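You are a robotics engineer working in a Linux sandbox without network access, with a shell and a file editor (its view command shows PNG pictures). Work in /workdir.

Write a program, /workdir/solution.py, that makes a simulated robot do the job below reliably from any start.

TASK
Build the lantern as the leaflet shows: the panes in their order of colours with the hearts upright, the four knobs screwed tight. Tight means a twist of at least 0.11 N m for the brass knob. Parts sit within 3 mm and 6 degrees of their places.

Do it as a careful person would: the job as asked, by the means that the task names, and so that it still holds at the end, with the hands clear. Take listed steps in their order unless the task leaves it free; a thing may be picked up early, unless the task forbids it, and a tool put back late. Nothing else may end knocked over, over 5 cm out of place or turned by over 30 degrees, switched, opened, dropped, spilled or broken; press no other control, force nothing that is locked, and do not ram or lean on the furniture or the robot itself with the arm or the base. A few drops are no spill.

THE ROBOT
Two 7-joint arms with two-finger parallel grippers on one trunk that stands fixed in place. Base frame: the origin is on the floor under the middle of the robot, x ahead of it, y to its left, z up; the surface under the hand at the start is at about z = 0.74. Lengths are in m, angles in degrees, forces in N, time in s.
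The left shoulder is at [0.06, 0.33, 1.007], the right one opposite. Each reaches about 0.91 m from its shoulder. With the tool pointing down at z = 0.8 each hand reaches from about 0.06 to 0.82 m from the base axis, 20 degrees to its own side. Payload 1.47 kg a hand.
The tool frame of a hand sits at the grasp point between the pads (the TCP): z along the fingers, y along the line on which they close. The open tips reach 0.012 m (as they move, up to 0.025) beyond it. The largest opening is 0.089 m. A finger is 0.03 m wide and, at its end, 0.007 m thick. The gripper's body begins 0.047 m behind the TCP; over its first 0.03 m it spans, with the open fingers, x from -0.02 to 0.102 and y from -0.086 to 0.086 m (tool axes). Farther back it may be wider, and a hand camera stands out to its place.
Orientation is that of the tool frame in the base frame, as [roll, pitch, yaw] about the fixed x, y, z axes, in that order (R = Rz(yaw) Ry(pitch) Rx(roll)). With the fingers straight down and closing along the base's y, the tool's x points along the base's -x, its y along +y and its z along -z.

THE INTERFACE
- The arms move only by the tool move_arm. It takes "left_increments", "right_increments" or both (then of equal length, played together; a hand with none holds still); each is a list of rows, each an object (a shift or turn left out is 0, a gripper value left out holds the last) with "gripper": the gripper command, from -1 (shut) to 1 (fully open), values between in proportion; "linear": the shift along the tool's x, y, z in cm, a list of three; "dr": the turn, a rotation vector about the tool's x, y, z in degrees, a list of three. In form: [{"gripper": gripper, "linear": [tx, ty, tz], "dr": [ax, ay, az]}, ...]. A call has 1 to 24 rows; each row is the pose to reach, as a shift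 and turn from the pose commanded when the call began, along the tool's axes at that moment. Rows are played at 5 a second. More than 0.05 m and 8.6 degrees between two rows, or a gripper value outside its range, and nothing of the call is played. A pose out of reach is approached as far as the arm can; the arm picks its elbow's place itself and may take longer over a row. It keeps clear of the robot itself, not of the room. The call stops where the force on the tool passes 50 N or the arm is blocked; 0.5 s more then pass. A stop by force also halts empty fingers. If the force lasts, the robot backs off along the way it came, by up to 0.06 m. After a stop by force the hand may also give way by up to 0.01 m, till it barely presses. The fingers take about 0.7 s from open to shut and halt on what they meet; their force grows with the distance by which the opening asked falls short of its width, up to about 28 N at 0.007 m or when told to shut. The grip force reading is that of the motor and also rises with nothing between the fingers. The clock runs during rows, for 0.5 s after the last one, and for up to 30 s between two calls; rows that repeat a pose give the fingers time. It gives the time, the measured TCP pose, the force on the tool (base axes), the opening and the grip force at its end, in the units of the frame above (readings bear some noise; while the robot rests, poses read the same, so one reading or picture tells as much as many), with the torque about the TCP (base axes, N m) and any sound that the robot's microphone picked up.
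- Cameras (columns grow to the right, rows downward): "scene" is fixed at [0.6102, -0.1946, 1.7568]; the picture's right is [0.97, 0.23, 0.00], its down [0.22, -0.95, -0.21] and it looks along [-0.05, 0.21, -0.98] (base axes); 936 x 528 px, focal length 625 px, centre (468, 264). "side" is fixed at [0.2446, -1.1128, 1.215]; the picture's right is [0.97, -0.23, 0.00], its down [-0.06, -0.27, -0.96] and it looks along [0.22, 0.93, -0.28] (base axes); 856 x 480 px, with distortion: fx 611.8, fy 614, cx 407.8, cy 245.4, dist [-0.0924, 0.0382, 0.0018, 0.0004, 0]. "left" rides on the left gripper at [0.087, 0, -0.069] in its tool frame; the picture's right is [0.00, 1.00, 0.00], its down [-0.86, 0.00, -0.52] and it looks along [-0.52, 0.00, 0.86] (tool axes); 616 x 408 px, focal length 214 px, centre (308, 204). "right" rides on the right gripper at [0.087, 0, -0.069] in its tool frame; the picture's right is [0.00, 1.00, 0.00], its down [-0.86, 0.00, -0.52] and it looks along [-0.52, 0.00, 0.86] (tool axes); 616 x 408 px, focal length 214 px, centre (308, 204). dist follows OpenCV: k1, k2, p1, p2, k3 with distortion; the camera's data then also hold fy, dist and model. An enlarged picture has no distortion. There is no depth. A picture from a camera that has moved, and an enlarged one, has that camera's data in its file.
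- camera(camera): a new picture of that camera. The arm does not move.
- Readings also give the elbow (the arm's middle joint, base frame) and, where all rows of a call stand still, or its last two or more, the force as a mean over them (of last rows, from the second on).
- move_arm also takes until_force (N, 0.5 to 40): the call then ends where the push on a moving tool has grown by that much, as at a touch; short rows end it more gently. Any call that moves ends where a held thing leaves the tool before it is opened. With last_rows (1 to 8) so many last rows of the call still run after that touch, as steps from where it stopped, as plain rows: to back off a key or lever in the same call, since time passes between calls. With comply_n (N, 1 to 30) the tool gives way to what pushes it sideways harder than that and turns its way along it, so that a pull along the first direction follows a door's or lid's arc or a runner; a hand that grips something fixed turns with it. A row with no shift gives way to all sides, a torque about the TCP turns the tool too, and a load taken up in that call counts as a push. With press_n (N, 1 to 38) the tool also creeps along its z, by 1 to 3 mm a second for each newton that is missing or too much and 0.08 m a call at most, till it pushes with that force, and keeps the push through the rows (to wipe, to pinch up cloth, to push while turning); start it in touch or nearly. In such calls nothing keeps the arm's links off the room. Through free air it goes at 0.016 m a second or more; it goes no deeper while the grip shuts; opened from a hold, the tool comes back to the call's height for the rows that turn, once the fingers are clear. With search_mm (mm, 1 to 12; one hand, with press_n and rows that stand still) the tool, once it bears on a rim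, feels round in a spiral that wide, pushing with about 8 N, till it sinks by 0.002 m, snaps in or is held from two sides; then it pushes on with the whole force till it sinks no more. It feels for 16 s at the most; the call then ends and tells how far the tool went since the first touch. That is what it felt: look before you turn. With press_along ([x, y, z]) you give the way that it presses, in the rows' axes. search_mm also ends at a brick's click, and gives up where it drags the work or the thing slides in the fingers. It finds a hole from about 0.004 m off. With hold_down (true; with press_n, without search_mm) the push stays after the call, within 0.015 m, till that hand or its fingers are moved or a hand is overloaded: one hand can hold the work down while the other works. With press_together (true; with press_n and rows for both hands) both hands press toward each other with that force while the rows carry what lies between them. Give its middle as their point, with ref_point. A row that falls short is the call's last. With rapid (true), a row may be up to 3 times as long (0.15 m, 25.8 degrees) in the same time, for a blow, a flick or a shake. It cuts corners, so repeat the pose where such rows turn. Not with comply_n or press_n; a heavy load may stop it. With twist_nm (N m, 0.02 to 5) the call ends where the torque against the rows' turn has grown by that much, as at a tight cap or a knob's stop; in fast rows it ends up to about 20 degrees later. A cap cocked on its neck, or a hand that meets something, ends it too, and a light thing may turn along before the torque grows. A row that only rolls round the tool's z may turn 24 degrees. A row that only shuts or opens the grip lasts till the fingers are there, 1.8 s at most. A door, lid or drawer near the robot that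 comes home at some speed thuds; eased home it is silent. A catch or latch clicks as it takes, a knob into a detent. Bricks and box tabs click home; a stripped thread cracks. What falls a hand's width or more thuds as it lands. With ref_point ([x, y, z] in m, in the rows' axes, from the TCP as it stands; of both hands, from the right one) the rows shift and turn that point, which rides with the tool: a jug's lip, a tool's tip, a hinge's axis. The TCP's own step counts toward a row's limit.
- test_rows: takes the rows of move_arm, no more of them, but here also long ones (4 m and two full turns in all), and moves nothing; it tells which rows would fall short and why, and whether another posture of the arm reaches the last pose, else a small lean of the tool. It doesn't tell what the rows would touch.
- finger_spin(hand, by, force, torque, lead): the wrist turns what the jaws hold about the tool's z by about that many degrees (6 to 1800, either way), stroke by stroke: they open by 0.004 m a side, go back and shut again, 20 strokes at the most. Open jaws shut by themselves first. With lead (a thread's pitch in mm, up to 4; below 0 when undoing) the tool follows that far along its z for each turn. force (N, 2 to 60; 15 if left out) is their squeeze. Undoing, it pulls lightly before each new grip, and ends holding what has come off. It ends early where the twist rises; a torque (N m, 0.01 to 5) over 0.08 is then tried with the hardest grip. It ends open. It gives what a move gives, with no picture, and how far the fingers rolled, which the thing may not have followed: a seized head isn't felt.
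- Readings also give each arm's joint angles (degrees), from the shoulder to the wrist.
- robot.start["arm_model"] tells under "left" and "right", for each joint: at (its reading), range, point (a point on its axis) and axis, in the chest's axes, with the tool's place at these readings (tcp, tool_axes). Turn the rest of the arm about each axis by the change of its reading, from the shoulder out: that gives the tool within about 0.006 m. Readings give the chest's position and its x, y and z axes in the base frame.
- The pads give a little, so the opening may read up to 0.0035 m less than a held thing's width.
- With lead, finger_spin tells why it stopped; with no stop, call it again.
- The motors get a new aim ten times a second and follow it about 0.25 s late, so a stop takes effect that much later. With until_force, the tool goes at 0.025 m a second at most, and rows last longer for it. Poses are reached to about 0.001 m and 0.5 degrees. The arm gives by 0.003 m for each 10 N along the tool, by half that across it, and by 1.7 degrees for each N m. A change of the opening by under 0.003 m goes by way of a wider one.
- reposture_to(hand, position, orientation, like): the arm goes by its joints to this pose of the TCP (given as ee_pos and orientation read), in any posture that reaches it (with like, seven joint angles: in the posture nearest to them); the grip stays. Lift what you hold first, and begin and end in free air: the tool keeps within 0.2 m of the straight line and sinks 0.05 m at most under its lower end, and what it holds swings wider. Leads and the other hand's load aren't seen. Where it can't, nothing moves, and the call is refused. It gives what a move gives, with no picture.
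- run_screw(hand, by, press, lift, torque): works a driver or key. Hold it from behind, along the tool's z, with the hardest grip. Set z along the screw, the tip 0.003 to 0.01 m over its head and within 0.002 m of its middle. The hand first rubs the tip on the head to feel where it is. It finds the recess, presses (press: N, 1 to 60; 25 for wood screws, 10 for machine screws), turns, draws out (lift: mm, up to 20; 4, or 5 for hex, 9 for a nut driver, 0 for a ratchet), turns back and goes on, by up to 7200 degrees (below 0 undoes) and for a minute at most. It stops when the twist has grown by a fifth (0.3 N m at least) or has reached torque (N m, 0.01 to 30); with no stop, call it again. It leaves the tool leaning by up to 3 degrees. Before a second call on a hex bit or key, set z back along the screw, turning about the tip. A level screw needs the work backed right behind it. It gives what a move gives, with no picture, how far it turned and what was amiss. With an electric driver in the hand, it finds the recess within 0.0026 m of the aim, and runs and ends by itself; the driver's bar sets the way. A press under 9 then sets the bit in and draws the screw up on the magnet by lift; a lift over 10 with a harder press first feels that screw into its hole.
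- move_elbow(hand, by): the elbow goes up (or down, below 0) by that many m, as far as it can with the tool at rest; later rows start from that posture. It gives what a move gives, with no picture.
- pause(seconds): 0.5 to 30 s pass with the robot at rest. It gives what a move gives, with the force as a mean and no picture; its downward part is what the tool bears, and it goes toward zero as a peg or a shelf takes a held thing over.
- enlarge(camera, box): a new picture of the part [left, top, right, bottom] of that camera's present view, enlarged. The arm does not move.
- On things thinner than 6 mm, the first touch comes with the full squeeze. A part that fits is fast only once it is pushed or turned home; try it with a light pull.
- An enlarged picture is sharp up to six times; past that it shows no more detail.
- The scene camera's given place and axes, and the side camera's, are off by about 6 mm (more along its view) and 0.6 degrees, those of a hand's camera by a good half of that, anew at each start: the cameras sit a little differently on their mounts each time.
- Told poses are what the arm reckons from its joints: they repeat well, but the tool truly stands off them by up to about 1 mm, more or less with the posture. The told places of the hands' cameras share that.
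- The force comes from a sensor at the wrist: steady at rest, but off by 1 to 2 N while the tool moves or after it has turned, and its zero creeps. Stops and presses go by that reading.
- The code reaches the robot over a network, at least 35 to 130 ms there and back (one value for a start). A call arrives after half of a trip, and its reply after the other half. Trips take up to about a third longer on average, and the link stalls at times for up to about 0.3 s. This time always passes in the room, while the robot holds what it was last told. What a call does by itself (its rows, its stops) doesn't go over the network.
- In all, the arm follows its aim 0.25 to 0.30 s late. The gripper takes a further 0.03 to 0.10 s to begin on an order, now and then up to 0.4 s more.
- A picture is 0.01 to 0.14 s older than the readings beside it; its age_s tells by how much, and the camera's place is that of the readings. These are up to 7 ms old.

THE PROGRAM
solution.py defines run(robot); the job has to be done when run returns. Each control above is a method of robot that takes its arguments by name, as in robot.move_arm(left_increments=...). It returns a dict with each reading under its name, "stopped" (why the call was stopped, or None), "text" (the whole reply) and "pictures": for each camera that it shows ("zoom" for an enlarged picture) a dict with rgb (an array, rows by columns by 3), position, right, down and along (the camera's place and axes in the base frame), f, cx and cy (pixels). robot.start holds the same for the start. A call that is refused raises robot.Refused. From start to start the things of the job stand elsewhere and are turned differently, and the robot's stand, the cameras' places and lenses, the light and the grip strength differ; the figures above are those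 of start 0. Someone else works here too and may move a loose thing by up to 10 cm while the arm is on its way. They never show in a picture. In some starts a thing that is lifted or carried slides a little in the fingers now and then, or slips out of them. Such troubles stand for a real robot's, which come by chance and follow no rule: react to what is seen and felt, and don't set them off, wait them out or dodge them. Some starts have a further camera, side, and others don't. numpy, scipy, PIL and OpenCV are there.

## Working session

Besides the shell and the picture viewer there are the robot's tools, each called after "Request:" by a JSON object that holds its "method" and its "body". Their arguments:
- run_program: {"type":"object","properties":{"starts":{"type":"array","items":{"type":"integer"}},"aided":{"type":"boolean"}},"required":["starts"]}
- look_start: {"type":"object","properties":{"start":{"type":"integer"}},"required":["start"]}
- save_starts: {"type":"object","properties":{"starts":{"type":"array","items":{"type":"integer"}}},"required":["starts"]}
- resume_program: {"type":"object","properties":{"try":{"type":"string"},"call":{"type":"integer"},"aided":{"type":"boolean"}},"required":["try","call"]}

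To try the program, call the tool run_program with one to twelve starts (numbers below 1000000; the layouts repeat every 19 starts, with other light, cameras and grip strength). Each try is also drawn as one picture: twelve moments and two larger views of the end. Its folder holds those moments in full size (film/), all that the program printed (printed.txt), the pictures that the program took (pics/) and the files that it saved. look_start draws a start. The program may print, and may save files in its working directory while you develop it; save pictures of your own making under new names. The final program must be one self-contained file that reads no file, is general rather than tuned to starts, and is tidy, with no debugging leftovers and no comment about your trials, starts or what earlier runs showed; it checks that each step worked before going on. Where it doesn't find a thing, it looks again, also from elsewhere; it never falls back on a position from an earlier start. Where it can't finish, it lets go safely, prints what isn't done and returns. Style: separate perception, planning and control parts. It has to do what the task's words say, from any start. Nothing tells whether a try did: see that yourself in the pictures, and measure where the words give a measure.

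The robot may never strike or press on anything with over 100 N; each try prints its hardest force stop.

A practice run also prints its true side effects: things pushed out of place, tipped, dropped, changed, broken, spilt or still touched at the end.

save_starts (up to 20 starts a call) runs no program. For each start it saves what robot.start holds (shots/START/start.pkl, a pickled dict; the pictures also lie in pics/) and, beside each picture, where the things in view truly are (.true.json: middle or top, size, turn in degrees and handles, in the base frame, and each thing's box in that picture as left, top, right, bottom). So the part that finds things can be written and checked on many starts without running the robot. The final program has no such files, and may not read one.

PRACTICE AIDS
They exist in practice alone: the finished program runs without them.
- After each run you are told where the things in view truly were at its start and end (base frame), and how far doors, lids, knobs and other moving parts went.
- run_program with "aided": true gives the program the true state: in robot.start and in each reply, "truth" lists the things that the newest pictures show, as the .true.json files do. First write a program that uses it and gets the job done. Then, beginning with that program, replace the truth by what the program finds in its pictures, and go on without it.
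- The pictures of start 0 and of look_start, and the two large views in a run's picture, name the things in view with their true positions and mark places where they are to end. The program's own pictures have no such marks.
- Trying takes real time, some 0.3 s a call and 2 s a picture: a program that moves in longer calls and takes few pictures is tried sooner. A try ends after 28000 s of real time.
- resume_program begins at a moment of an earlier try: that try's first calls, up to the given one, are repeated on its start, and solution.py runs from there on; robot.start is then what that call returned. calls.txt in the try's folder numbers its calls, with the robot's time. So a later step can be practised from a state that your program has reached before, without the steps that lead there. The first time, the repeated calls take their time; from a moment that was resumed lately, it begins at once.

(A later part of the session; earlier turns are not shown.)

View /workdir/v/a.png

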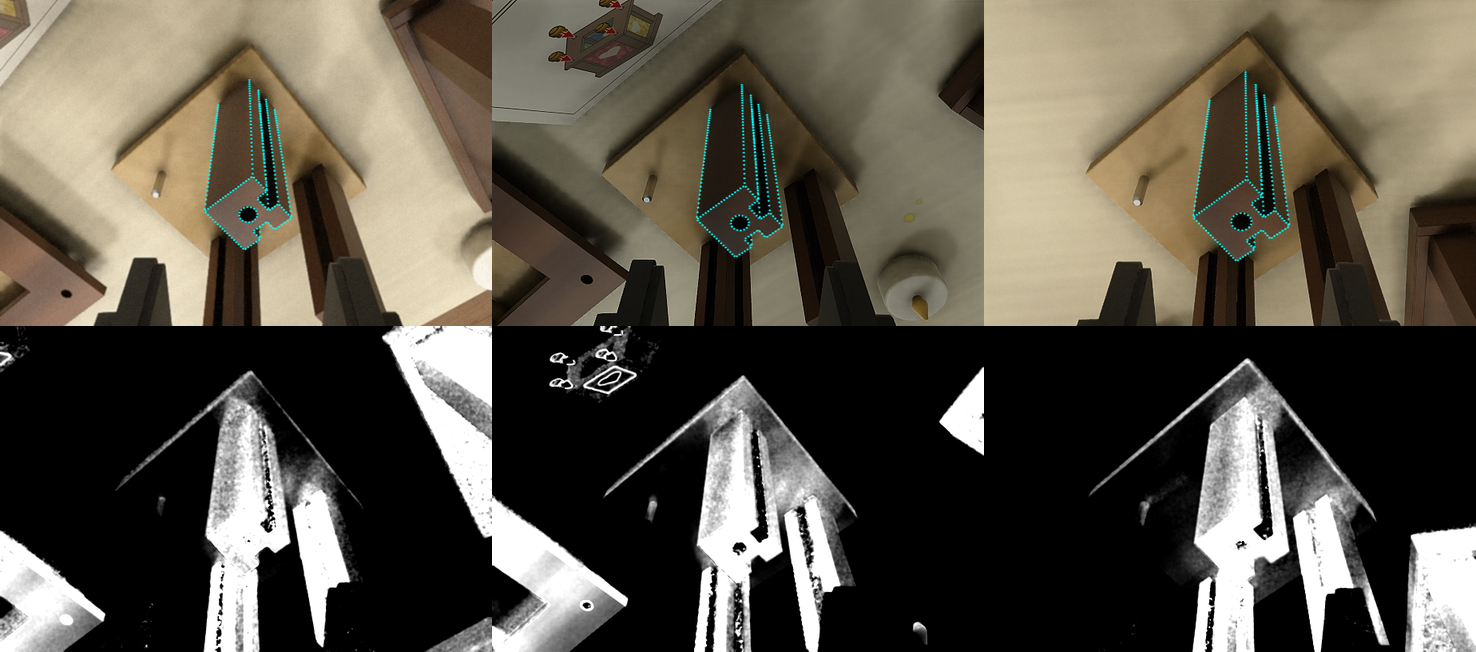

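```bash
cd /workdir && ls && wc -l src/* && cat build.sh && cat rep.py && cat src/00_head* src/10_models*
```

```text
build.sh
dev
mkresume.py
mont.py
pics
rep.py
runs
shots
solution.py
src
start0
v
   116 src/00_head.py
   225 src/10_models.py
   375 src/20_perception.py
   272 src/25_finding.py
    64 src/27_cameras.py
    58 src/30_arm.py
   318 src/35_planning.py
   169 src/40_control.py
   316 src/50_skills.py
   152 src/55_fitting.py
   381 src/60_job.py
  2446 total
#!/bin/bash
cd /workdir
python3 - "$@" <<'P'
import sys,glob
parts=[open(f).read().strip('\n') for f in sorted(glob.glob('src/*.py'))+sys.argv[1:]]
open('solution.py','w').write('\n\n\n'.join(parts)+'\n')
P
python3 -m py_compile solution.py; rm -rf __pycache__
def rep(f,*pairs):
    import glob
    f=glob.glob(f'/workdir/src/{f}*')[0] if '/' not in f else f
    s=open(f).read()
    for a,b in zip(pairs[::2],pairs[1::2]):
        if isinstance(a,tuple):
            i=s.index(a[0]); j=s.index(a[1],i+1) if a[1] else len(s); s=s[:i]+b+s[j:]
        else:
            assert s.count(a)==1,(s.count(a),a); s=s.replace(a,b)
    open(f,'w').write(s)
"""Build the lantern as its leaflet shows.

The steps: posts on the rods, tea light into the ring, the panes (blue, green, yellow, red), the roof frame, the
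four knobs. The file has these parts: geometry, models of the parts, perception, planning, control and the job.
Lengths are in metres and angles in degrees; a pose is a 4 x 4 matrix in the robot's base frame.
"""
import itertools
import math
from collections import namedtuple
from functools import cached_property

import cv2
import numpy as np
from scipy.optimize import least_squares
from scipy.spatial.transform import Rotation

MM = 0.001
TABLE_Z = 0.74
SIDES = ("left", "right")


class Trouble(Exception):
    """A step has not worked."""


# ======================================================================================================================
# Geometry
# ======================================================================================================================

def wrap(angle, period=360.0):
    return (angle + period / 2) % period - period / 2


def unit(vectors):
    return vectors / np.maximum(np.linalg.norm(vectors, axis=-1, keepdims=True), 1e-12)


def rigid(shift=(0, 0, 0), turn=(0, 0, 0)):
    """The pose with that position and that rotation vector."""
    pose = np.eye(4)
    pose[:3, :3] = cv2.Rodrigues(np.radians(np.asarray(turn, float)))[0]
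    pose[:3, 3] = shift
    return pose


def upright(x, y, z, yaw=0.0):
    return rigid((x, y, z), (0, 0, yaw))


def tool_down(position, yaw):
    """A tool pose with the fingers straight down and the camera's side toward yaw."""
    return upright(*position, yaw) @ np.diag([1.0, -1.0, -1.0, 1.0])


def inverse(pose):
    return np.linalg.inv(pose)


def apply(pose, points):
    return np.asarray(points, float) @ pose[:3, :3].T + pose[:3, 3]


def moved(pose, shift=(0, 0, 0), turn=(0, 0, 0), about=None):
    """The pose turned about a point (its own origin if none is given) and shifted, along the outer frame's axes."""
    about = pose[:3, 3] if about is None else np.asarray(about, float)
    return rigid(about + shift, turn) @ rigid(-about) @ pose


def raised(pose, by):
    return moved(pose, (0, 0, by))


def at_height(pose, z):
    return raised(pose, z - pose[2, 3])


def turn_of(pose):
    return Rotation.from_matrix(pose[:3, :3]).as_rotvec(degrees=True)


def bearing(vector):
    return math.degrees(math.atan2(vector[1], vector[0]))


def toward(yaw):
    return np.array([math.cos(math.radians(yaw)), math.sin(math.radians(yaw)), 0.0])


def lean_of(pose):
    """The level rotation vector by which the pose's z axis is off the vertical (upward or downward)."""
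    axis = pose[:3, 2] * (1 if pose[2, 2] >= 0 else -1)
    hinge = np.array([-axis[1], axis[0], 0.0])
    return unit(hinge) * math.degrees(math.atan2(np.linalg.norm(hinge), axis[2]))


def tilt_of(pose):
    return math.degrees(math.acos(np.clip(pose[2, 2], -1, 1)))


def yaw_of(pose):
    return bearing(moved(pose, turn=-lean_of(pose))[:3, 0])


def apart(first, second):
    """The level distance between two poses."""
    return float(np.linalg.norm(first[:2, 3] - second[:2, 3]))


def hull_of(points):
    return cv2.convexHull(np.asarray(points, np.float32).reshape(-1, 2))[:, 0]


def depth_inside(outline, points):
    """How far the points lie inside a convex outline."""
    sides, offsets = unit(np.roll(outline, -1, 0) - outline), np.asarray(points)[..., None, :2] - outline
    return (sides[:, 0] * offsets[..., 1] - sides[:, 1] * offsets[..., 0]).min(-1)
# ======================================================================================================================
# Models of the parts and of the gripper
# ======================================================================================================================

BASE_HALF, BASE_FLOOR, RING_RADIUS, RING_TOP = 61 * MM, 18 * MM, 24 * MM, 23.5 * MM
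ROD_OFFSET, ROD_TOP = 45 * MM, 133 * MM
POST_WIDTH, POST_HEIGHT = 20 * MM, 100 * MM
PANE_WIDTH, PANE_THICKNESS, PANE_HEIGHT = 77 * MM, 5 * MM, 99 * MM
ROOF_WINDOW, ROOF_THICKNESS = 30 * MM, 8 * MM
KNOB_WIDTH, KNOB_HEIGHT = 22 * MM, 26 * MM
LIGHT_WIDTH = 37.5 * MM
LEAFLET_SLOPE = 59
PEG_OFFSET = 30 * MM
PAD_GIVE = 3 * MM


def rectangle(half_x, half_y):
    return [(half_x, half_y), (-half_x, half_y), (-half_x, -half_y), (half_x, -half_y)]


def circle(centre, radius, corners):
    angles = np.arange(corners) * 2 * math.pi / corners
    return np.asarray(centre) + radius * np.column_stack([np.cos(angles), np.sin(angles)])


def box_corners(low, high):
    return np.array(list(itertools.product(*zip(low, high))), float)


class Shape:
    """What a thing looks like, in its own frame with z up from its foot. The builders take millimetres.

    edges: straight edges and chords of rims; rounds: convex turned pieces, whose outline depends on the view;
    blocks: boxes that make up its square pieces; core: points inside it that show its colour, the tint.
    """

    def __init__(self, name, tint, symmetry, foot=0.0):
        self.name, self.tint, self.symmetry, self.foot = name, tint, symmetry, foot * MM
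        self.edges, self.rounds, self.blocks, self.core = [], [], [], np.zeros((0, 3))

    def rim(self, corners, *heights):
        for z in heights:
            points = [np.array([x, y, z]) * MM for x, y in corners]
            self.edges += zip(points, points[1:] + points[:1])
        return self

    def prism(self, corners, low, high):
        self.edges += [(np.array([x, y, low]) * MM, np.array([x, y, high]) * MM) for x, y in corners]
        return self.rim(corners, low, high)

    def block(self, low, high):
        self.blocks.append((np.array(low) * MM, np.array(high) * MM))
        return self

    def frame(self, outer, inner, low, high):
        for near, far in ((-outer, -inner), (inner, outer)):
            self.block((near, -outer, low), (far, outer, high)).block((-outer, near, low), (outer, far, high))
        return self

    def turned(self, profile, centre=(0, 0), tinted=True):
        rings = [np.column_stack([circle(centre, radius, 48), np.full(48, z)]) for radius, z in profile]
        self.rounds.append((np.vstack(rings) * MM, tinted))
        return self

    def filled(self, places, heights):
        self.core = np.vstack([self.core, np.array([(x, y, z) for x, y in places for z in heights]) * MM])
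        return self

    @cached_property
    def bulk(self):
        """Boxes that hold all of it."""
        return self.blocks + [(points.min(0), points.max(0)) for points, _ in self.rounds]

    @cached_property
    def corners(self):
        lows, highs = zip(*self.bulk)
        return box_corners(np.min(lows, 0), np.max(highs, 0))


def base_shape():
    shape = Shape("base", "wood", 90).prism(rectangle(61, 61), 3, 21).rim(rectangle(56, 56), 21)
    shape.block((-61, -61, 2), (61, 61, 18)).frame(61, 56, 2, 21)
    shape.rim(circle((0, 0), 24, 48), 23.5).rim(circle((0, 0), 20, 48), 23.5)
    for rod in rectangle(45, 45):
        shape.turned([(2.2, 18), (2.2, 125), (2.4, 131.8), (1.6, 133)], rod, tinted=False)
    return shape.filled([*circle((0, 0), 8, 12), *circle((0, 0), 36, 12), *circle((0, 0), 53, 12)], [18])


def post_shape():
    """The grooves face +x and +y."""
    section = [(10, 10), (3, 10), (3, 6), (-3, 6), (-3, 10), (-10, 10), (-10, -10), (10, -10), (10, -3), (6, -3),
               (6, 3), (10, 3)]
    shape = Shape("post", "wood", 360, foot=12).prism(section, 0, 100).rim(circle((0, 0), 3, 16), 0, 100)
    for low, high in (((-10, -10), (6, 6)), ((-10, -10), (10, -3)), ((-10, -10), (-3, 10)), ((3, 3), (10, 10))):
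        shape.block((*low, 0), (*high, 100))
    return shape.filled(rectangle(6.5, 6.5), range(20, 101, 20))


def notches_shape():
    """Only the mouths of a post's grooves in its top, which tell how it is turned."""
    shape = post_shape()
    shape.edges = [(np.array([*first, 100]) * MM, np.array([*second, 100]) * MM)
                   for notch in ([(3, 10), (3, 6), (-3, 6), (-3, 10)], [(10, 3), (6, 3), (6, -3), (10, -3)])
                   for first, second in zip(notch, notch[1:])]
    return shape


def plain_shape(like, half_x, half_y, height):
    """A post or a pane as a mere box, which looks the same however it has fallen."""
    shape = Shape(like.name, like.tint, 180).prism(rectangle(half_x, half_y), 0, height)
    shape.block((-half_x, -half_y, 0), (half_x, half_y, height))
    return shape.filled([(-0.7 * half_x, 0), (0.7 * half_x, 0)], np.linspace(8, height - 8, 6))


def full_stand_shape():
    """The four posts on their stand."""
    shape = Shape("posts", "wood", 90)
    for x, y in rectangle(30, 30):
        shape.prism([(x + dx, y + dy) for dx, dy in rectangle(10, 10)], 12, 112)
        shape.block((x - 10, y - 10, 12), (x + 10, y + 10, 112)).filled([(x, y)], [40, 75, 110])
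    return shape


def stand_shape():
    shape = Shape("post stand", None, 90).block((-50, -50, 0), (50, 50, 12))
    for x, y in rectangle(30, 30):
        shape.block((x - 3, y - 3, 12), (x + 3, y + 3, 34))
    return shape


def pane_shape(colour):
    shape = Shape(f"{colour} pane", colour, 180, foot=10).prism(rectangle(38.5, 2.5), 0, 99)
    return shape.block((-38.5, -2.5, 0), (38.5, 2.5, 99)).filled([(x, 0) for x in range(-33, 34, 6)], [85, 92, 98])


def roof_shape():
    shape = Shape("roof frame", "wood", 90, foot=20).frame(61, 30, 0, 8)
    shape.prism(rectangle(61, 61), 0, 8).prism(rectangle(30, 30), 0, 8)
    for hole in rectangle(45, 45):
        shape.rim(circle(hole, 3.25, 12), 8)
    return shape.filled([*circle((0, 0), 50, 12), *rectangle(55, 55), *rectangle(36, 36)], [8])


def knob_shape():
    shape = Shape("knob", "brass", 0).turned([(9, 0), (9, 9)]).turned([(9, 9), (11, 11), (11, 20), (8, 24.3), (4, 26)])
    return shape.filled(circle((0, 0), 7, 8), [12, 20])


def light_shape():
    shape = Shape("tea light", "white", 0).turned([(19, 0), (19, 18), (18, 19.5)], tinted=False)
    shape.turned([(3, 20), (4.5, 26), (1, 38)], tinted=False)
    return shape.filled(circle((0, 0), 14, 16), [19])


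def leaflet_shape():
    """The sheet with its ruled panels; x runs up the sheet from the middle of its lower edge."""
    shape = Shape("leaflet", "white", 360, foot=5).block((-2, -211, -60), (298, 211, 0))
    for low, high, right, left in ((-2, 298, -211, 211), (5, 266.5, -201.5, 201.5), (92, 179.5, -201.5, 201.5),
                                   (92, 266.5, -101, 101), (5, 92, -51.5, 101), (9, 78, -161, -92)):
        shape.rim([(low, right), (high, right), (high, left), (low, left)], 0)
    return shape.filled(list(itertools.product((20, 110, 195), (-190, -80, -10, 90, 190))), [0])


BASE, POST, ROOF, KNOB, LIGHT = base_shape(), post_shape(), roof_shape(), knob_shape(), light_shape()
NOTCHES, FULL_STAND, LEAFLET = notches_shape(), full_stand_shape(), leaflet_shape()
PANES = {colour: pane_shape(colour) for colour in ("blue", "green", "yellow", "red")}
PLAIN = {POST: plain_shape(POST, 10, 10, 100), **{pane: plain_shape(pane, 38.5, 2.5, 99) for pane in PANES.values()}}
STAND = stand_shape()
RACK = Shape("pane rack", None, 180).block((-30, -85, 0), (30, 85, 28))
REST = Shape("roof rest", None, 90).block((-50, -50, 0), (50, 50, 20))


def tip_reach(opening):
    """How far the fingertips stand beyond the TCP: the fingers swing on links 55 mm long."""
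    return math.sqrt(0.055 ** 2 - (opening / 2 - 0.009) ** 2) - 0.030


def gripper_shape(opening):
    """The gripper in the tool frame: fingers, their links, the body, the wrist and the box on its back."""
    shape = Shape("gripper", None, 360)
    tip, inner = tip_reach(opening) / MM, opening / 2 / MM
    for half_x, near, far, low, high in ((15, inner, inner + 7, tip - 11, tip), (16, inner, inner + 15, tip - 40, tip - 10),
                                         (16, inner, inner + 22, tip - 55, tip - 36), (9, inner, inner + 52, -85, tip - 46)):
        shape.block((-half_x, near, low), (half_x, far, high)).block((-half_x, -far, low), (half_x, -near, high))
    shape.block((-28, -53, -80), (28, 53, -46)).block((-34, -53, -115), (34, 53, -80))
    shape.block((-39, -53, -170), (39, 53, -115)).block((-50, -53, -290), (50, 53, -170))
    return shape.block((-62, -18, -128), (-30, 18, -84))


HAND_CAMERA = Shape("hand camera", None, 360).block((70, -17, -110), (115, 17, -66)).block((30, -8, -135), (75, 8, -95))


class Thing:
    """A shape at a pose, with how well the pictures bear that out (0 to 1)."""

    def __init__(self, shape, pose, support=0.0):
        self.shape, self.pose, self.support = shape, pose, support

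    @property
    def corners(self):
        return apply(self.pose, self.shape.corners)

    @property
    def middle(self):
        return self.corners.mean(0)

    @property
    def stands(self):
        return tilt_of(self.pose) < (4 if self.shape is ROOF else 8)

    def carried(self, motion):
        return Thing(self.shape, motion @ self.pose, self.support)

    def flipped(self):
        """A post, a pane or the roof frame end over end, filling the same space."""
        axis = unit(np.array([1.0, self.shape is POST, 0]))
        return Thing(self.shape, self.pose @ rigid((0, 0, self.shape.corners[-1, 2]), 180 * axis), self.support)


def hand_at(tool, opening):
    return [Thing(gripper_shape(opening), tool), Thing(HAND_CAMERA, tool)]


def lowest_of(things):
    return min(apply(thing.pose, box_corners(*box))[:, 2].min() for thing in things for box in thing.shape.bulk)
```

```bash
cd /workdir && cat src/20_perception* 
```

```text
# ======================================================================================================================
# Perception: fitting the models' edges to pictures
# ======================================================================================================================

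DIRECTIONS = 8


def ramp(values, zero, one):
    return np.clip((values - zero) / (one - zero), 0, 1)


# How much a pixel looks like each material, from its log ratios red/green and green/blue (both zero for the table)
# and its brightness (about one for the table).
TINTS = {
    "wood": lambda rg, gb, lit: (np.maximum(ramp(rg, 0.1, 0.21), ramp(rg - gb, 0.04, 0.11) * ramp(rg, 0.02, 0.08))
                                 * ramp(rg - gb, 0.5, 0.3) * ramp(gb, 0.7, 0.5) * ramp(lit, 0.72, 0.52)),
    "brass": lambda rg, gb, lit: ramp(gb, 0.4, 0.7) * ramp(rg, 0.05, 0.16),
    "yellow": lambda rg, gb, lit: ramp(gb - rg, 0.2, 0.4) * ramp(rg, -0.08, -0.01) * ramp(rg, 0.36, 0.24),
    "red": lambda rg, gb, lit: ramp(rg - gb, 0.2, 0.4) * ramp(rg, 0.1, 0.25),
    "green": lambda rg, gb, lit: ramp(rg, -0.04, -0.15) * ramp(gb - 0.4 * rg, -0.06, 0.03),
    "blue": lambda rg, gb, lit: ramp(rg, -0.03, -0.12) * ramp(gb, -0.15, -0.3),
    "white": lambda rg, gb, lit: ramp(gb, 0.0, -0.04) * ramp(gb, -0.25, -0.17) * ramp(abs(rg), 0.15, 0.09) * ramp(lit, 0.4, 0.6),
    "table": lambda rg, gb, lit: ramp(abs(gb - 0.03), 0.15, 0.1) * ramp(abs(rg), 0.11, 0.07) * ramp(lit, 0.25, 0.4),
}


def told_pose(picture):
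    pose = rigid(picture["position"])
    axes = np.column_stack([picture["right"], picture["down"], picture["along"]])
    pose[:3, :3] = Rotation.from_matrix(axes).as_matrix()
    return pose


class View:
    """A picture with its camera's pose. white is the table's colour in it; screens are things that block the view."""

    def __init__(self, picture, pose, white=None, screens=(), cache=None):
        self.picture, self.pose, self.screens = picture, pose, list(screens)
        self.rgb = np.ascontiguousarray(picture["rgb"], np.uint8)
        self.size = np.array(self.rgb.shape[1::-1])
        self.focal, self.centre = picture["f"], np.array([picture["cx"], picture["cy"]]) - 0.5
        self.white = self.table_colour() if white is None else white
        self.cache = {} if cache is None else cache

    def remounted(self, change):
        """The same picture, with the camera moved by that pose in its own frame."""
        return View(self.picture, self.pose @ change, self.white, self.screens, self.cache)

    @property
    def eye(self):
        return self.pose[:3, 3]

    def project(self, points):
        local = (points - self.eye) @ self.pose[:3, :3]
        return local[..., :2] / np.maximum(local[..., 2:], 0.01) * self.focal + self.centre

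    def pixel_size(self, point):
        return max((point - self.eye) @ self.pose[:3, 2], 0.01) / self.focal

    def shows(self, pixels, border=3):
        return ((pixels >= border) & (pixels < self.size - 1 - border)).all(-1)

    def read(self, image, pixels):
        index = np.clip(np.rint(pixels).astype(np.int32), 0, self.size - 1)
        return image[index[..., 1], index[..., 0]]

    def table_colour(self):
        """The cast of the bright pixels on the table in front of the robot."""
        pixels = self.project(level_grid((0.56, 0.05), (0.12, 0.3), 5 * MM, TABLE_Z))
        colours = self.read(cv2.blur(self.rgb, (3, 3)), pixels[self.shows(pixels)]).astype(float) + 1
        if len(colours) < 50:
            return np.ones(3)
        colours = colours[colours.sum(1) > 0.7 * np.percentile(colours.sum(1), 80)]
        unclipped = colours[colours.max(1) < 250]
        colours = unclipped if len(unclipped) > 50 else colours
        return np.median(colours / colours[:, 1:2], axis=0)

    def cached(self, key, make):
        if key not in self.cache:
            self.cache[key] = make()
        return self.cache[key]

    def tint(self, name):
        """How much each pixel looks like that material, from 0 to 255."""
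        def make():
            colour = cv2.GaussianBlur(self.rgb / self.white.astype(np.float32), (0, 0), 1.0) + 8
            bright, strips = np.float32(np.percentile(colour[::4, ::4, 1], 90)), []
            for red, green, blue in map(cv2.split, np.array_split(colour, 16)):
                ratios = np.log(red / green), np.log(green / blue), green / bright
                strips.append(np.array([255 * rule(*ratios) for rule in TINTS.values()], np.uint8))
            return dict(zip(TINTS, np.concatenate(strips, axis=1)))
        return self.cached("tints", make)[name]

    def tint_at(self, name, pixels):
        return self.read(self.tint(name), pixels) / 255

    def toned(self, curve):
        image = cv2.LUT(self.rgb, curve(np.arange(256, dtype=np.float32)))
        return cv2.GaussianBlur(image, (0, 0), 0.8, image)

    @property
    def soft(self):
        return self.cached("soft", lambda: self.toned(lambda level: np.sqrt(level + 5)))

    @property
    def light(self):
        """The picture in linear light, where a blurred edge stays in its true place."""
        return self.cached("light", lambda: self.toned(lambda level: (level / 16) ** 2.2))

    @property
    def edges(self):
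        """Thinned edge strength (0 to 255), the edge normals' angle, and the least slope that counts as an edge."""
        def make():
            slope, angle = steepest(self.soft)
            floor = max(0.1, 2.5 * float(np.median(slope[::3, ::3])))
            strength = 255 * ramp(slope, 0.7 * floor, 2.5 * floor) * crests(slope, angle)
            return strength.astype(np.uint8), (np.degrees(angle) % 180 + 0.5).astype(np.uint8), floor
        return self.cached("edges", make)

    def edge_layers(self, slack):
        """For each direction, how strong an edge of that direction lies within about slack pixels."""
        if self.cache.get("slack") != slack:
            strength, angle, _ = self.edges
            layers = self.cached("layers", lambda: np.zeros((*angle.shape, DIRECTIONS), np.uint8))
            for index in range(DIRECTIONS):
                share = ramp(np.abs(wrap(np.arange(256) - index * 180 / DIRECTIONS, 180)), 24, 15)
                aligned = cv2.multiply(strength, cv2.LUT(angle, (255 * share).astype(np.uint8)), scale=1 / 255)
                layers[..., index] = spread(aligned, slack)
            self.cache["slack"] = slack
        return self.cache["layers"]


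def steepest(image):
    """The slope of a colour image and the angle in which it is steepest."""
    even = odd = 0
    for channel in range(3):
        across, down = (cv2.Sobel(image[..., channel], -1, *order, scale=1 / 8) for order in ((1, 0), (0, 1)))
        even += across ** 2 - down ** 2
        odd += 2 * across * down
    return np.sqrt(np.hypot(even, odd)), np.arctan2(odd, even) / 2


def crests(slope, angle):
    rows, columns = np.indices(slope.shape, dtype=np.float32, sparse=True)
    ahead, behind = (cv2.remap(slope, columns + way * np.cos(angle), rows + way * np.sin(angle), cv2.INTER_LINEAR)
                     for way in (1, -1))
    return (slope >= ahead) & (slope >= behind)


def spread(image, slack):
    wide = cv2.dilate(image, cv2.getStructuringElement(cv2.MORPH_ELLIPSE, (2 * slack + 1,) * 2))
    return cv2.GaussianBlur(wide, (0, 0), 0.5 * slack)


def level_grid(centre, half, step, z=0.0):
    xs, ys = (np.arange(-math.ceil(extent / step), math.ceil(extent / step) + 1) * step for extent in half)
    return np.stack(np.meshgrid(centre[0] + xs, centre[1] + ys, [z], indexing="ij"), -1).reshape(-1, 3)


def behind_boxes(points, eye, boxes, margin):
    """Which points the boxes, grown by the margin, hide from the eye."""
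    rays = eye - points
    rays[np.abs(rays) < 1e-9] = 1e-9
    hidden = np.zeros(len(points), bool)
    for low, high in boxes:
        first, second = (low - margin - points) / rays, (high + margin - points) / rays
        enter, leave = np.minimum(first, second).max(1), np.maximum(first, second).min(1)
        hidden |= (leave > np.maximum(enter, 0)) & (enter < 1)
    return hidden


def hidden_by(view, points, things):
    hidden = np.zeros(len(points), bool)
    for thing in things:
        into = inverse(thing.pose)
        hidden |= behind_boxes(apply(into, points), apply(into, view.eye), thing.shape.bulk, 0.4 * MM)
    return hidden


class Outline:
    """Points along those edges of a thing that a view shows, in the thing's frame, with their normals in the picture."""

    def __init__(self, view, thing, others=(), spacing=4.0):
        shape, eye = thing.shape, apply(inverse(thing.pose), view.eye)
        project = lambda points: view.project(apply(thing.pose, points))
        pieces = [(np.array(shape.edges).reshape(-1, 2, 3), True, math.inf)]
        hulls = []
        for points, tinted in shape.rounds:
            pixels = project(points).astype(np.float32)
            order = cv2.convexHull(pixels, returnPoints=False)[:, 0]
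            distance = np.linalg.norm(points.mean(0) - eye)
            pieces.append((np.stack([points[order], points[np.roll(order, -1)]], 1), tinted, distance))
            hulls.append((pixels[order], distance))
        ends = np.vstack([piece[0] for piece in pieces])
        tinted, distance = (np.concatenate([np.full(len(piece[0]), piece[k]) for piece in pieces]) for k in (1, 2))

        drawn = project(ends[:, 1]) - project(ends[:, 0])
        lengths = np.linalg.norm(drawn, axis=1) / spacing
        counts = np.clip(np.rint(lengths), 1, 80).astype(int)
        edge = np.repeat(np.arange(len(ends)), counts)
        share = (np.arange(len(edge)) - (np.cumsum(counts) - counts)[edge] + 0.5) / counts[edge]
        points = ends[edge, 0] + share[:, None] * (ends[edge, 1] - ends[edge, 0])
        weights, pixels = np.minimum(lengths / counts, 1.5)[edge], project(points)

        seen = ~behind_boxes(points, eye, shape.blocks, -0.05 * MM)
        for hull, hull_distance in hulls:
            sides, offsets = np.roll(hull, -1, 0) - hull, pixels[:, None] - hull
            inside = (sides[:, 0] * offsets[..., 1] - sides[:, 1] * offsets[..., 0] > 0).all(1)
            seen &= ~(inside & (distance[edge] > hull_distance))
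        whole = weights[seen].sum()
        seen &= view.shows(pixels)
        blockers = [other for other in [*others, *view.screens] if other is not thing]
        seen[seen] = ~hidden_by(view, apply(thing.pose, points[seen]), blockers)

        self.points, self.pixels, self.weights, self.tinted = points[seen], pixels[seen], weights[seen], tinted[edge][seen]
        self.normals = unit(drawn[edge][seen])[:, ::-1] * (1, -1)
        self.share_seen = self.weights.sum() / max(whole, 1e-9)


def trace(view, outline, tint, reach):
    """Look across each outline point for an edge: its offset in pixels and how far it is to be trusted (0 to 1)."""
    if not len(outline.points):
        return np.zeros(0), np.zeros(0)
    steps = np.arange(-math.ceil(reach) - 3, math.ceil(reach) + 3.1, 0.5)
    lines = outline.pixels[:, None] + outline.normals[:, None] * steps[:, None]
    along = outline.normals[:, None, ::-1] * (1, -1)

    def sample(image):
        return sum(cv2.remap(image, (lines + shift * along).astype(np.float32), None, cv2.INTER_CUBIC,
                             borderMode=cv2.BORDER_REPLICATE) / 3 for shift in (-1.5, 0, 1.5))

    slope, rise = (np.linalg.norm(np.roll(colour, -1, 1) - np.roll(colour, 1, 1), axis=2)
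                   for colour in (sample(view.soft), sample(view.light)))
    before, after, own = np.roll(rise, 1, 1), np.roll(rise, -1, 1), sample(view.tint(tint)) / 255
    inner, outer = np.roll(own, 5, 1), np.roll(own, -5, 1)
    gate = ramp(np.maximum(inner, outer), -0.2, 0.6) * (0.7 + 0.3 * np.minimum(np.abs(inner - outer), 1))
    gate[~outline.tinted] = 0.8
    floor = view.edges[2]
    trust = (rise >= before) * (rise > after) * ramp(slope, 0.6 * floor, 1.8 * floor) * gate
    trust *= (0.6 + 0.4 * slope / (slope + 0.7)) * (np.abs(steps) <= reach)
    best = (np.arange(len(lines)), (trust * np.exp(-(steps / reach) ** 2)).argmax(1))
    bend = np.minimum(before[best] - 2 * rise[best] + after[best], -1e-6)
    return steps[best[1]] + np.clip(0.25 * (before[best] - after[best]) / bend, -0.3, 0.3), trust[best]


def adjust(stage, spreads, others=(), reach=3 * MM):
    """Find the values for which the things lie on the edges in their views.

    stage(values) gives the views and the things; spreads are the values' likely sizes, zero for a fixed one.
    """
    spreads = np.asarray(spreads, float)
    free = np.flatnonzero(spreads)
    basis, state = np.diag(spreads)[free], np.zeros(len(free))
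    for shrink in (1, 0.7, 0.45, 0.3, 0.15, 0):
        views, things = stage(state @ basis)
        marks = []
        for (v, view), (t, thing) in itertools.product(enumerate(views), enumerate(things)):
            pixel = view.pixel_size(thing.middle)
            width = min(max(shrink * reach / pixel, 0.5 * MM / pixel, 2.0), 40)
            outline = Outline(view, thing, [*things, *others])
            offsets, trust = trace(view, outline, thing.shape.tint, width)
            noise = 3 * math.hypot(0.3, 0.1 * MM / pixel)
            marks.append((v, t, outline, offsets, trust ** 2 * outline.weights / noise ** 2, np.full(len(trust), width / 3)))

        def misses(at):
            views, things = stage(at @ basis)
            return np.concatenate([
                ((views[v].project(apply(things[t].pose, line.points)) - line.pixels) * line.normals).sum(1) - offsets
                for v, t, line, offsets, _, _ in marks])

        miss = misses(state)
        slopes = np.column_stack([(misses(state + 0.01 * axis) - miss) / 0.01 for axis in np.eye(len(free))])
        weights, scale = (np.concatenate([mark[k] for mark in marks]) for k in (4, 5))
        change = np.zeros(len(free))
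        for softness in (3, 2, 1, 1, 1):
            weighted = slopes.T * weights / (1 + ((miss + slopes @ change) / (softness * scale)) ** 2) ** 2
            change = -np.linalg.solve(weighted @ slopes + np.eye(len(free)), weighted @ miss + state)
        state = state + change
    return state @ basis


def support(view, thing, others=()):
    """How well the view bears the thing out, by its edges and its colour: 0 to 1."""
    outline = Outline(view, thing, others)
    core = apply(thing.pose, thing.shape.core)
    blockers = [other for other in [*others, *view.screens] if other is not thing]
    core = view.project(core[~hidden_by(view, core, blockers)])
    core = core[view.shows(core)]
    if outline.weights.sum() < 4:
        return 0.0
    _, trust = trace(view, outline, thing.shape.tint, max(1.5, 0.5 * MM / view.pixel_size(thing.middle)))
    colour = view.tint_at(thing.shape.tint, core).mean() if len(core) else 0.5
    edges = np.average(ramp(trust, 0.1, 0.55), weights=outline.weights)
    return float(edges * ramp(colour, 0.05, 0.5) * ramp(outline.share_seen, 0.05, 0.3))


def fit(views, things, spreads, others=(), frame=None, reach=3 * MM):
    """Move the things as one onto their edges. The spreads are shifts and turns along the frame's axes."""
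    frame = upright(*things[0].pose[:3, 3]) if frame is None else frame
    back = inverse(frame)

    def stage(values):
        motion = frame @ rigid(values[:3], values[3:]) @ back
        return views, [thing.carried(motion) for thing in things]

    fitted = stage(adjust(stage, spreads, others, reach))[1]
    for thing in fitted:
        thing.support = max(support(view, thing, [*fitted, *others]) for view in views)
    return fitted


def resting(shape, height=0.5 * MM, tilt=0.0):
    """Spreads for a thing that stands or lies on something level."""
    return 10 * MM, 10 * MM, height, tilt, tilt, 10 if shape.symmetry else 0


def standing(shape, yaws=None):
    """The poses over the origin in which the thing stands upright where it is kept."""
    if yaws is None:
        radius = np.linalg.norm(shape.corners[0, :2])
        yaws = np.arange(0, shape.symmetry or 1, 15 if radius < 0.02 else 5)
    return [upright(0, 0, TABLE_Z + shape.foot, yaw) for yaw in yaws]


def search(view, shape, stances, places, step, others=(), keep=4, spreads=None):
    """Try each stance at each place, a grid of that step. Returns the best few things, fitted, the best first."""
    core, hits = shape.core[::max(1, len(shape.core) // 12)], []
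    middle = np.mean([apply(stance, core).mean(0) for stance in stances], axis=0)
    places = places[view.shows(view.project(places + middle))]
    places = places[~hidden_by(view, places + middle, others)]
    if not len(places):
        return []
    pixel = view.pixel_size(places.mean(0) + middle)
    slack = int(np.clip(round(0.8 * step / pixel), 1, 16))
    layers, gate = view.edge_layers(slack), spread(view.tint(shape.tint), slack + 2)
    cells = np.unique(np.floor(places / (0.12 * pixel * view.focal)), axis=0, return_inverse=True)[1].ravel()
    spacing = max(4.0, np.linalg.norm(np.ptp(shape.corners, axis=0)) / pixel / 25)
    for stance in stances:
        colour = view.tint_at(shape.tint, view.project(places[:, None] + apply(stance, core))).mean(1)
        for cell in np.unique(cells[colour > 0.3]):
            chosen = (cells == cell) & (colour > 0.3)
            outline = Outline(view, Thing(shape, moved(stance, places[chosen].mean(0))), others, spacing)
            if outline.share_seen < 0.2:
                continue
            pixels = view.project(places[chosen][:, None] + apply(stance, outline.points))
            index = np.clip(np.rint(pixels).astype(np.int32), 0, view.size - 1)
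            angles = np.arctan2(outline.normals[:, 1], outline.normals[:, 0])
            found = layers[index[..., 1], index[..., 0], np.rint(angles * DIRECTIONS / math.pi).astype(int) % DIRECTIONS]
            found = found * np.where(outline.tinted, 0.3 + 0.7 / 255 * gate[index[..., 1], index[..., 0]], 1)
            scores = found @ outline.weights / outline.weights.sum() * ramp(colour[chosen], 0, 0.7)
            hits += [(scores[k], moved(stance, places[chosen][k])) for k in np.argsort(-scores)[:4 * keep]]

    picked = []
    for _, pose in sorted(hits, key=lambda hit: -hit[0])[:1500]:
        if len(picked) < keep and not any(alike(shape, pose, other, 2.5 * step) for other in picked):
            picked.append(pose)
    spreads = resting(shape) if spreads is None else spreads
    things = [fit([view], [Thing(shape, pose)], spreads, others, reach=1.3 * step)[0] for pose in picked]
    return sorted(things, key=lambda thing: -thing.support)


def alike(shape, first, second, distance):
    if apart(first, second) > distance:
        return False
    change = first[:3, :3].T @ second[:3, :3]
    return change[2, 2] > 0.9 and (not shape.symmetry or abs(wrap(bearing(change[:, 0]), shape.symmetry)) < 25)


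def distinct(things, least_support, gap):
    """The well supported things that keep that gap from better ones."""
    kept = []
    for thing in things:
        if thing.support >= least_support and all(np.linalg.norm(thing.middle - k.middle) > gap for k in kept):
            kept.append(thing)
    return kept
```

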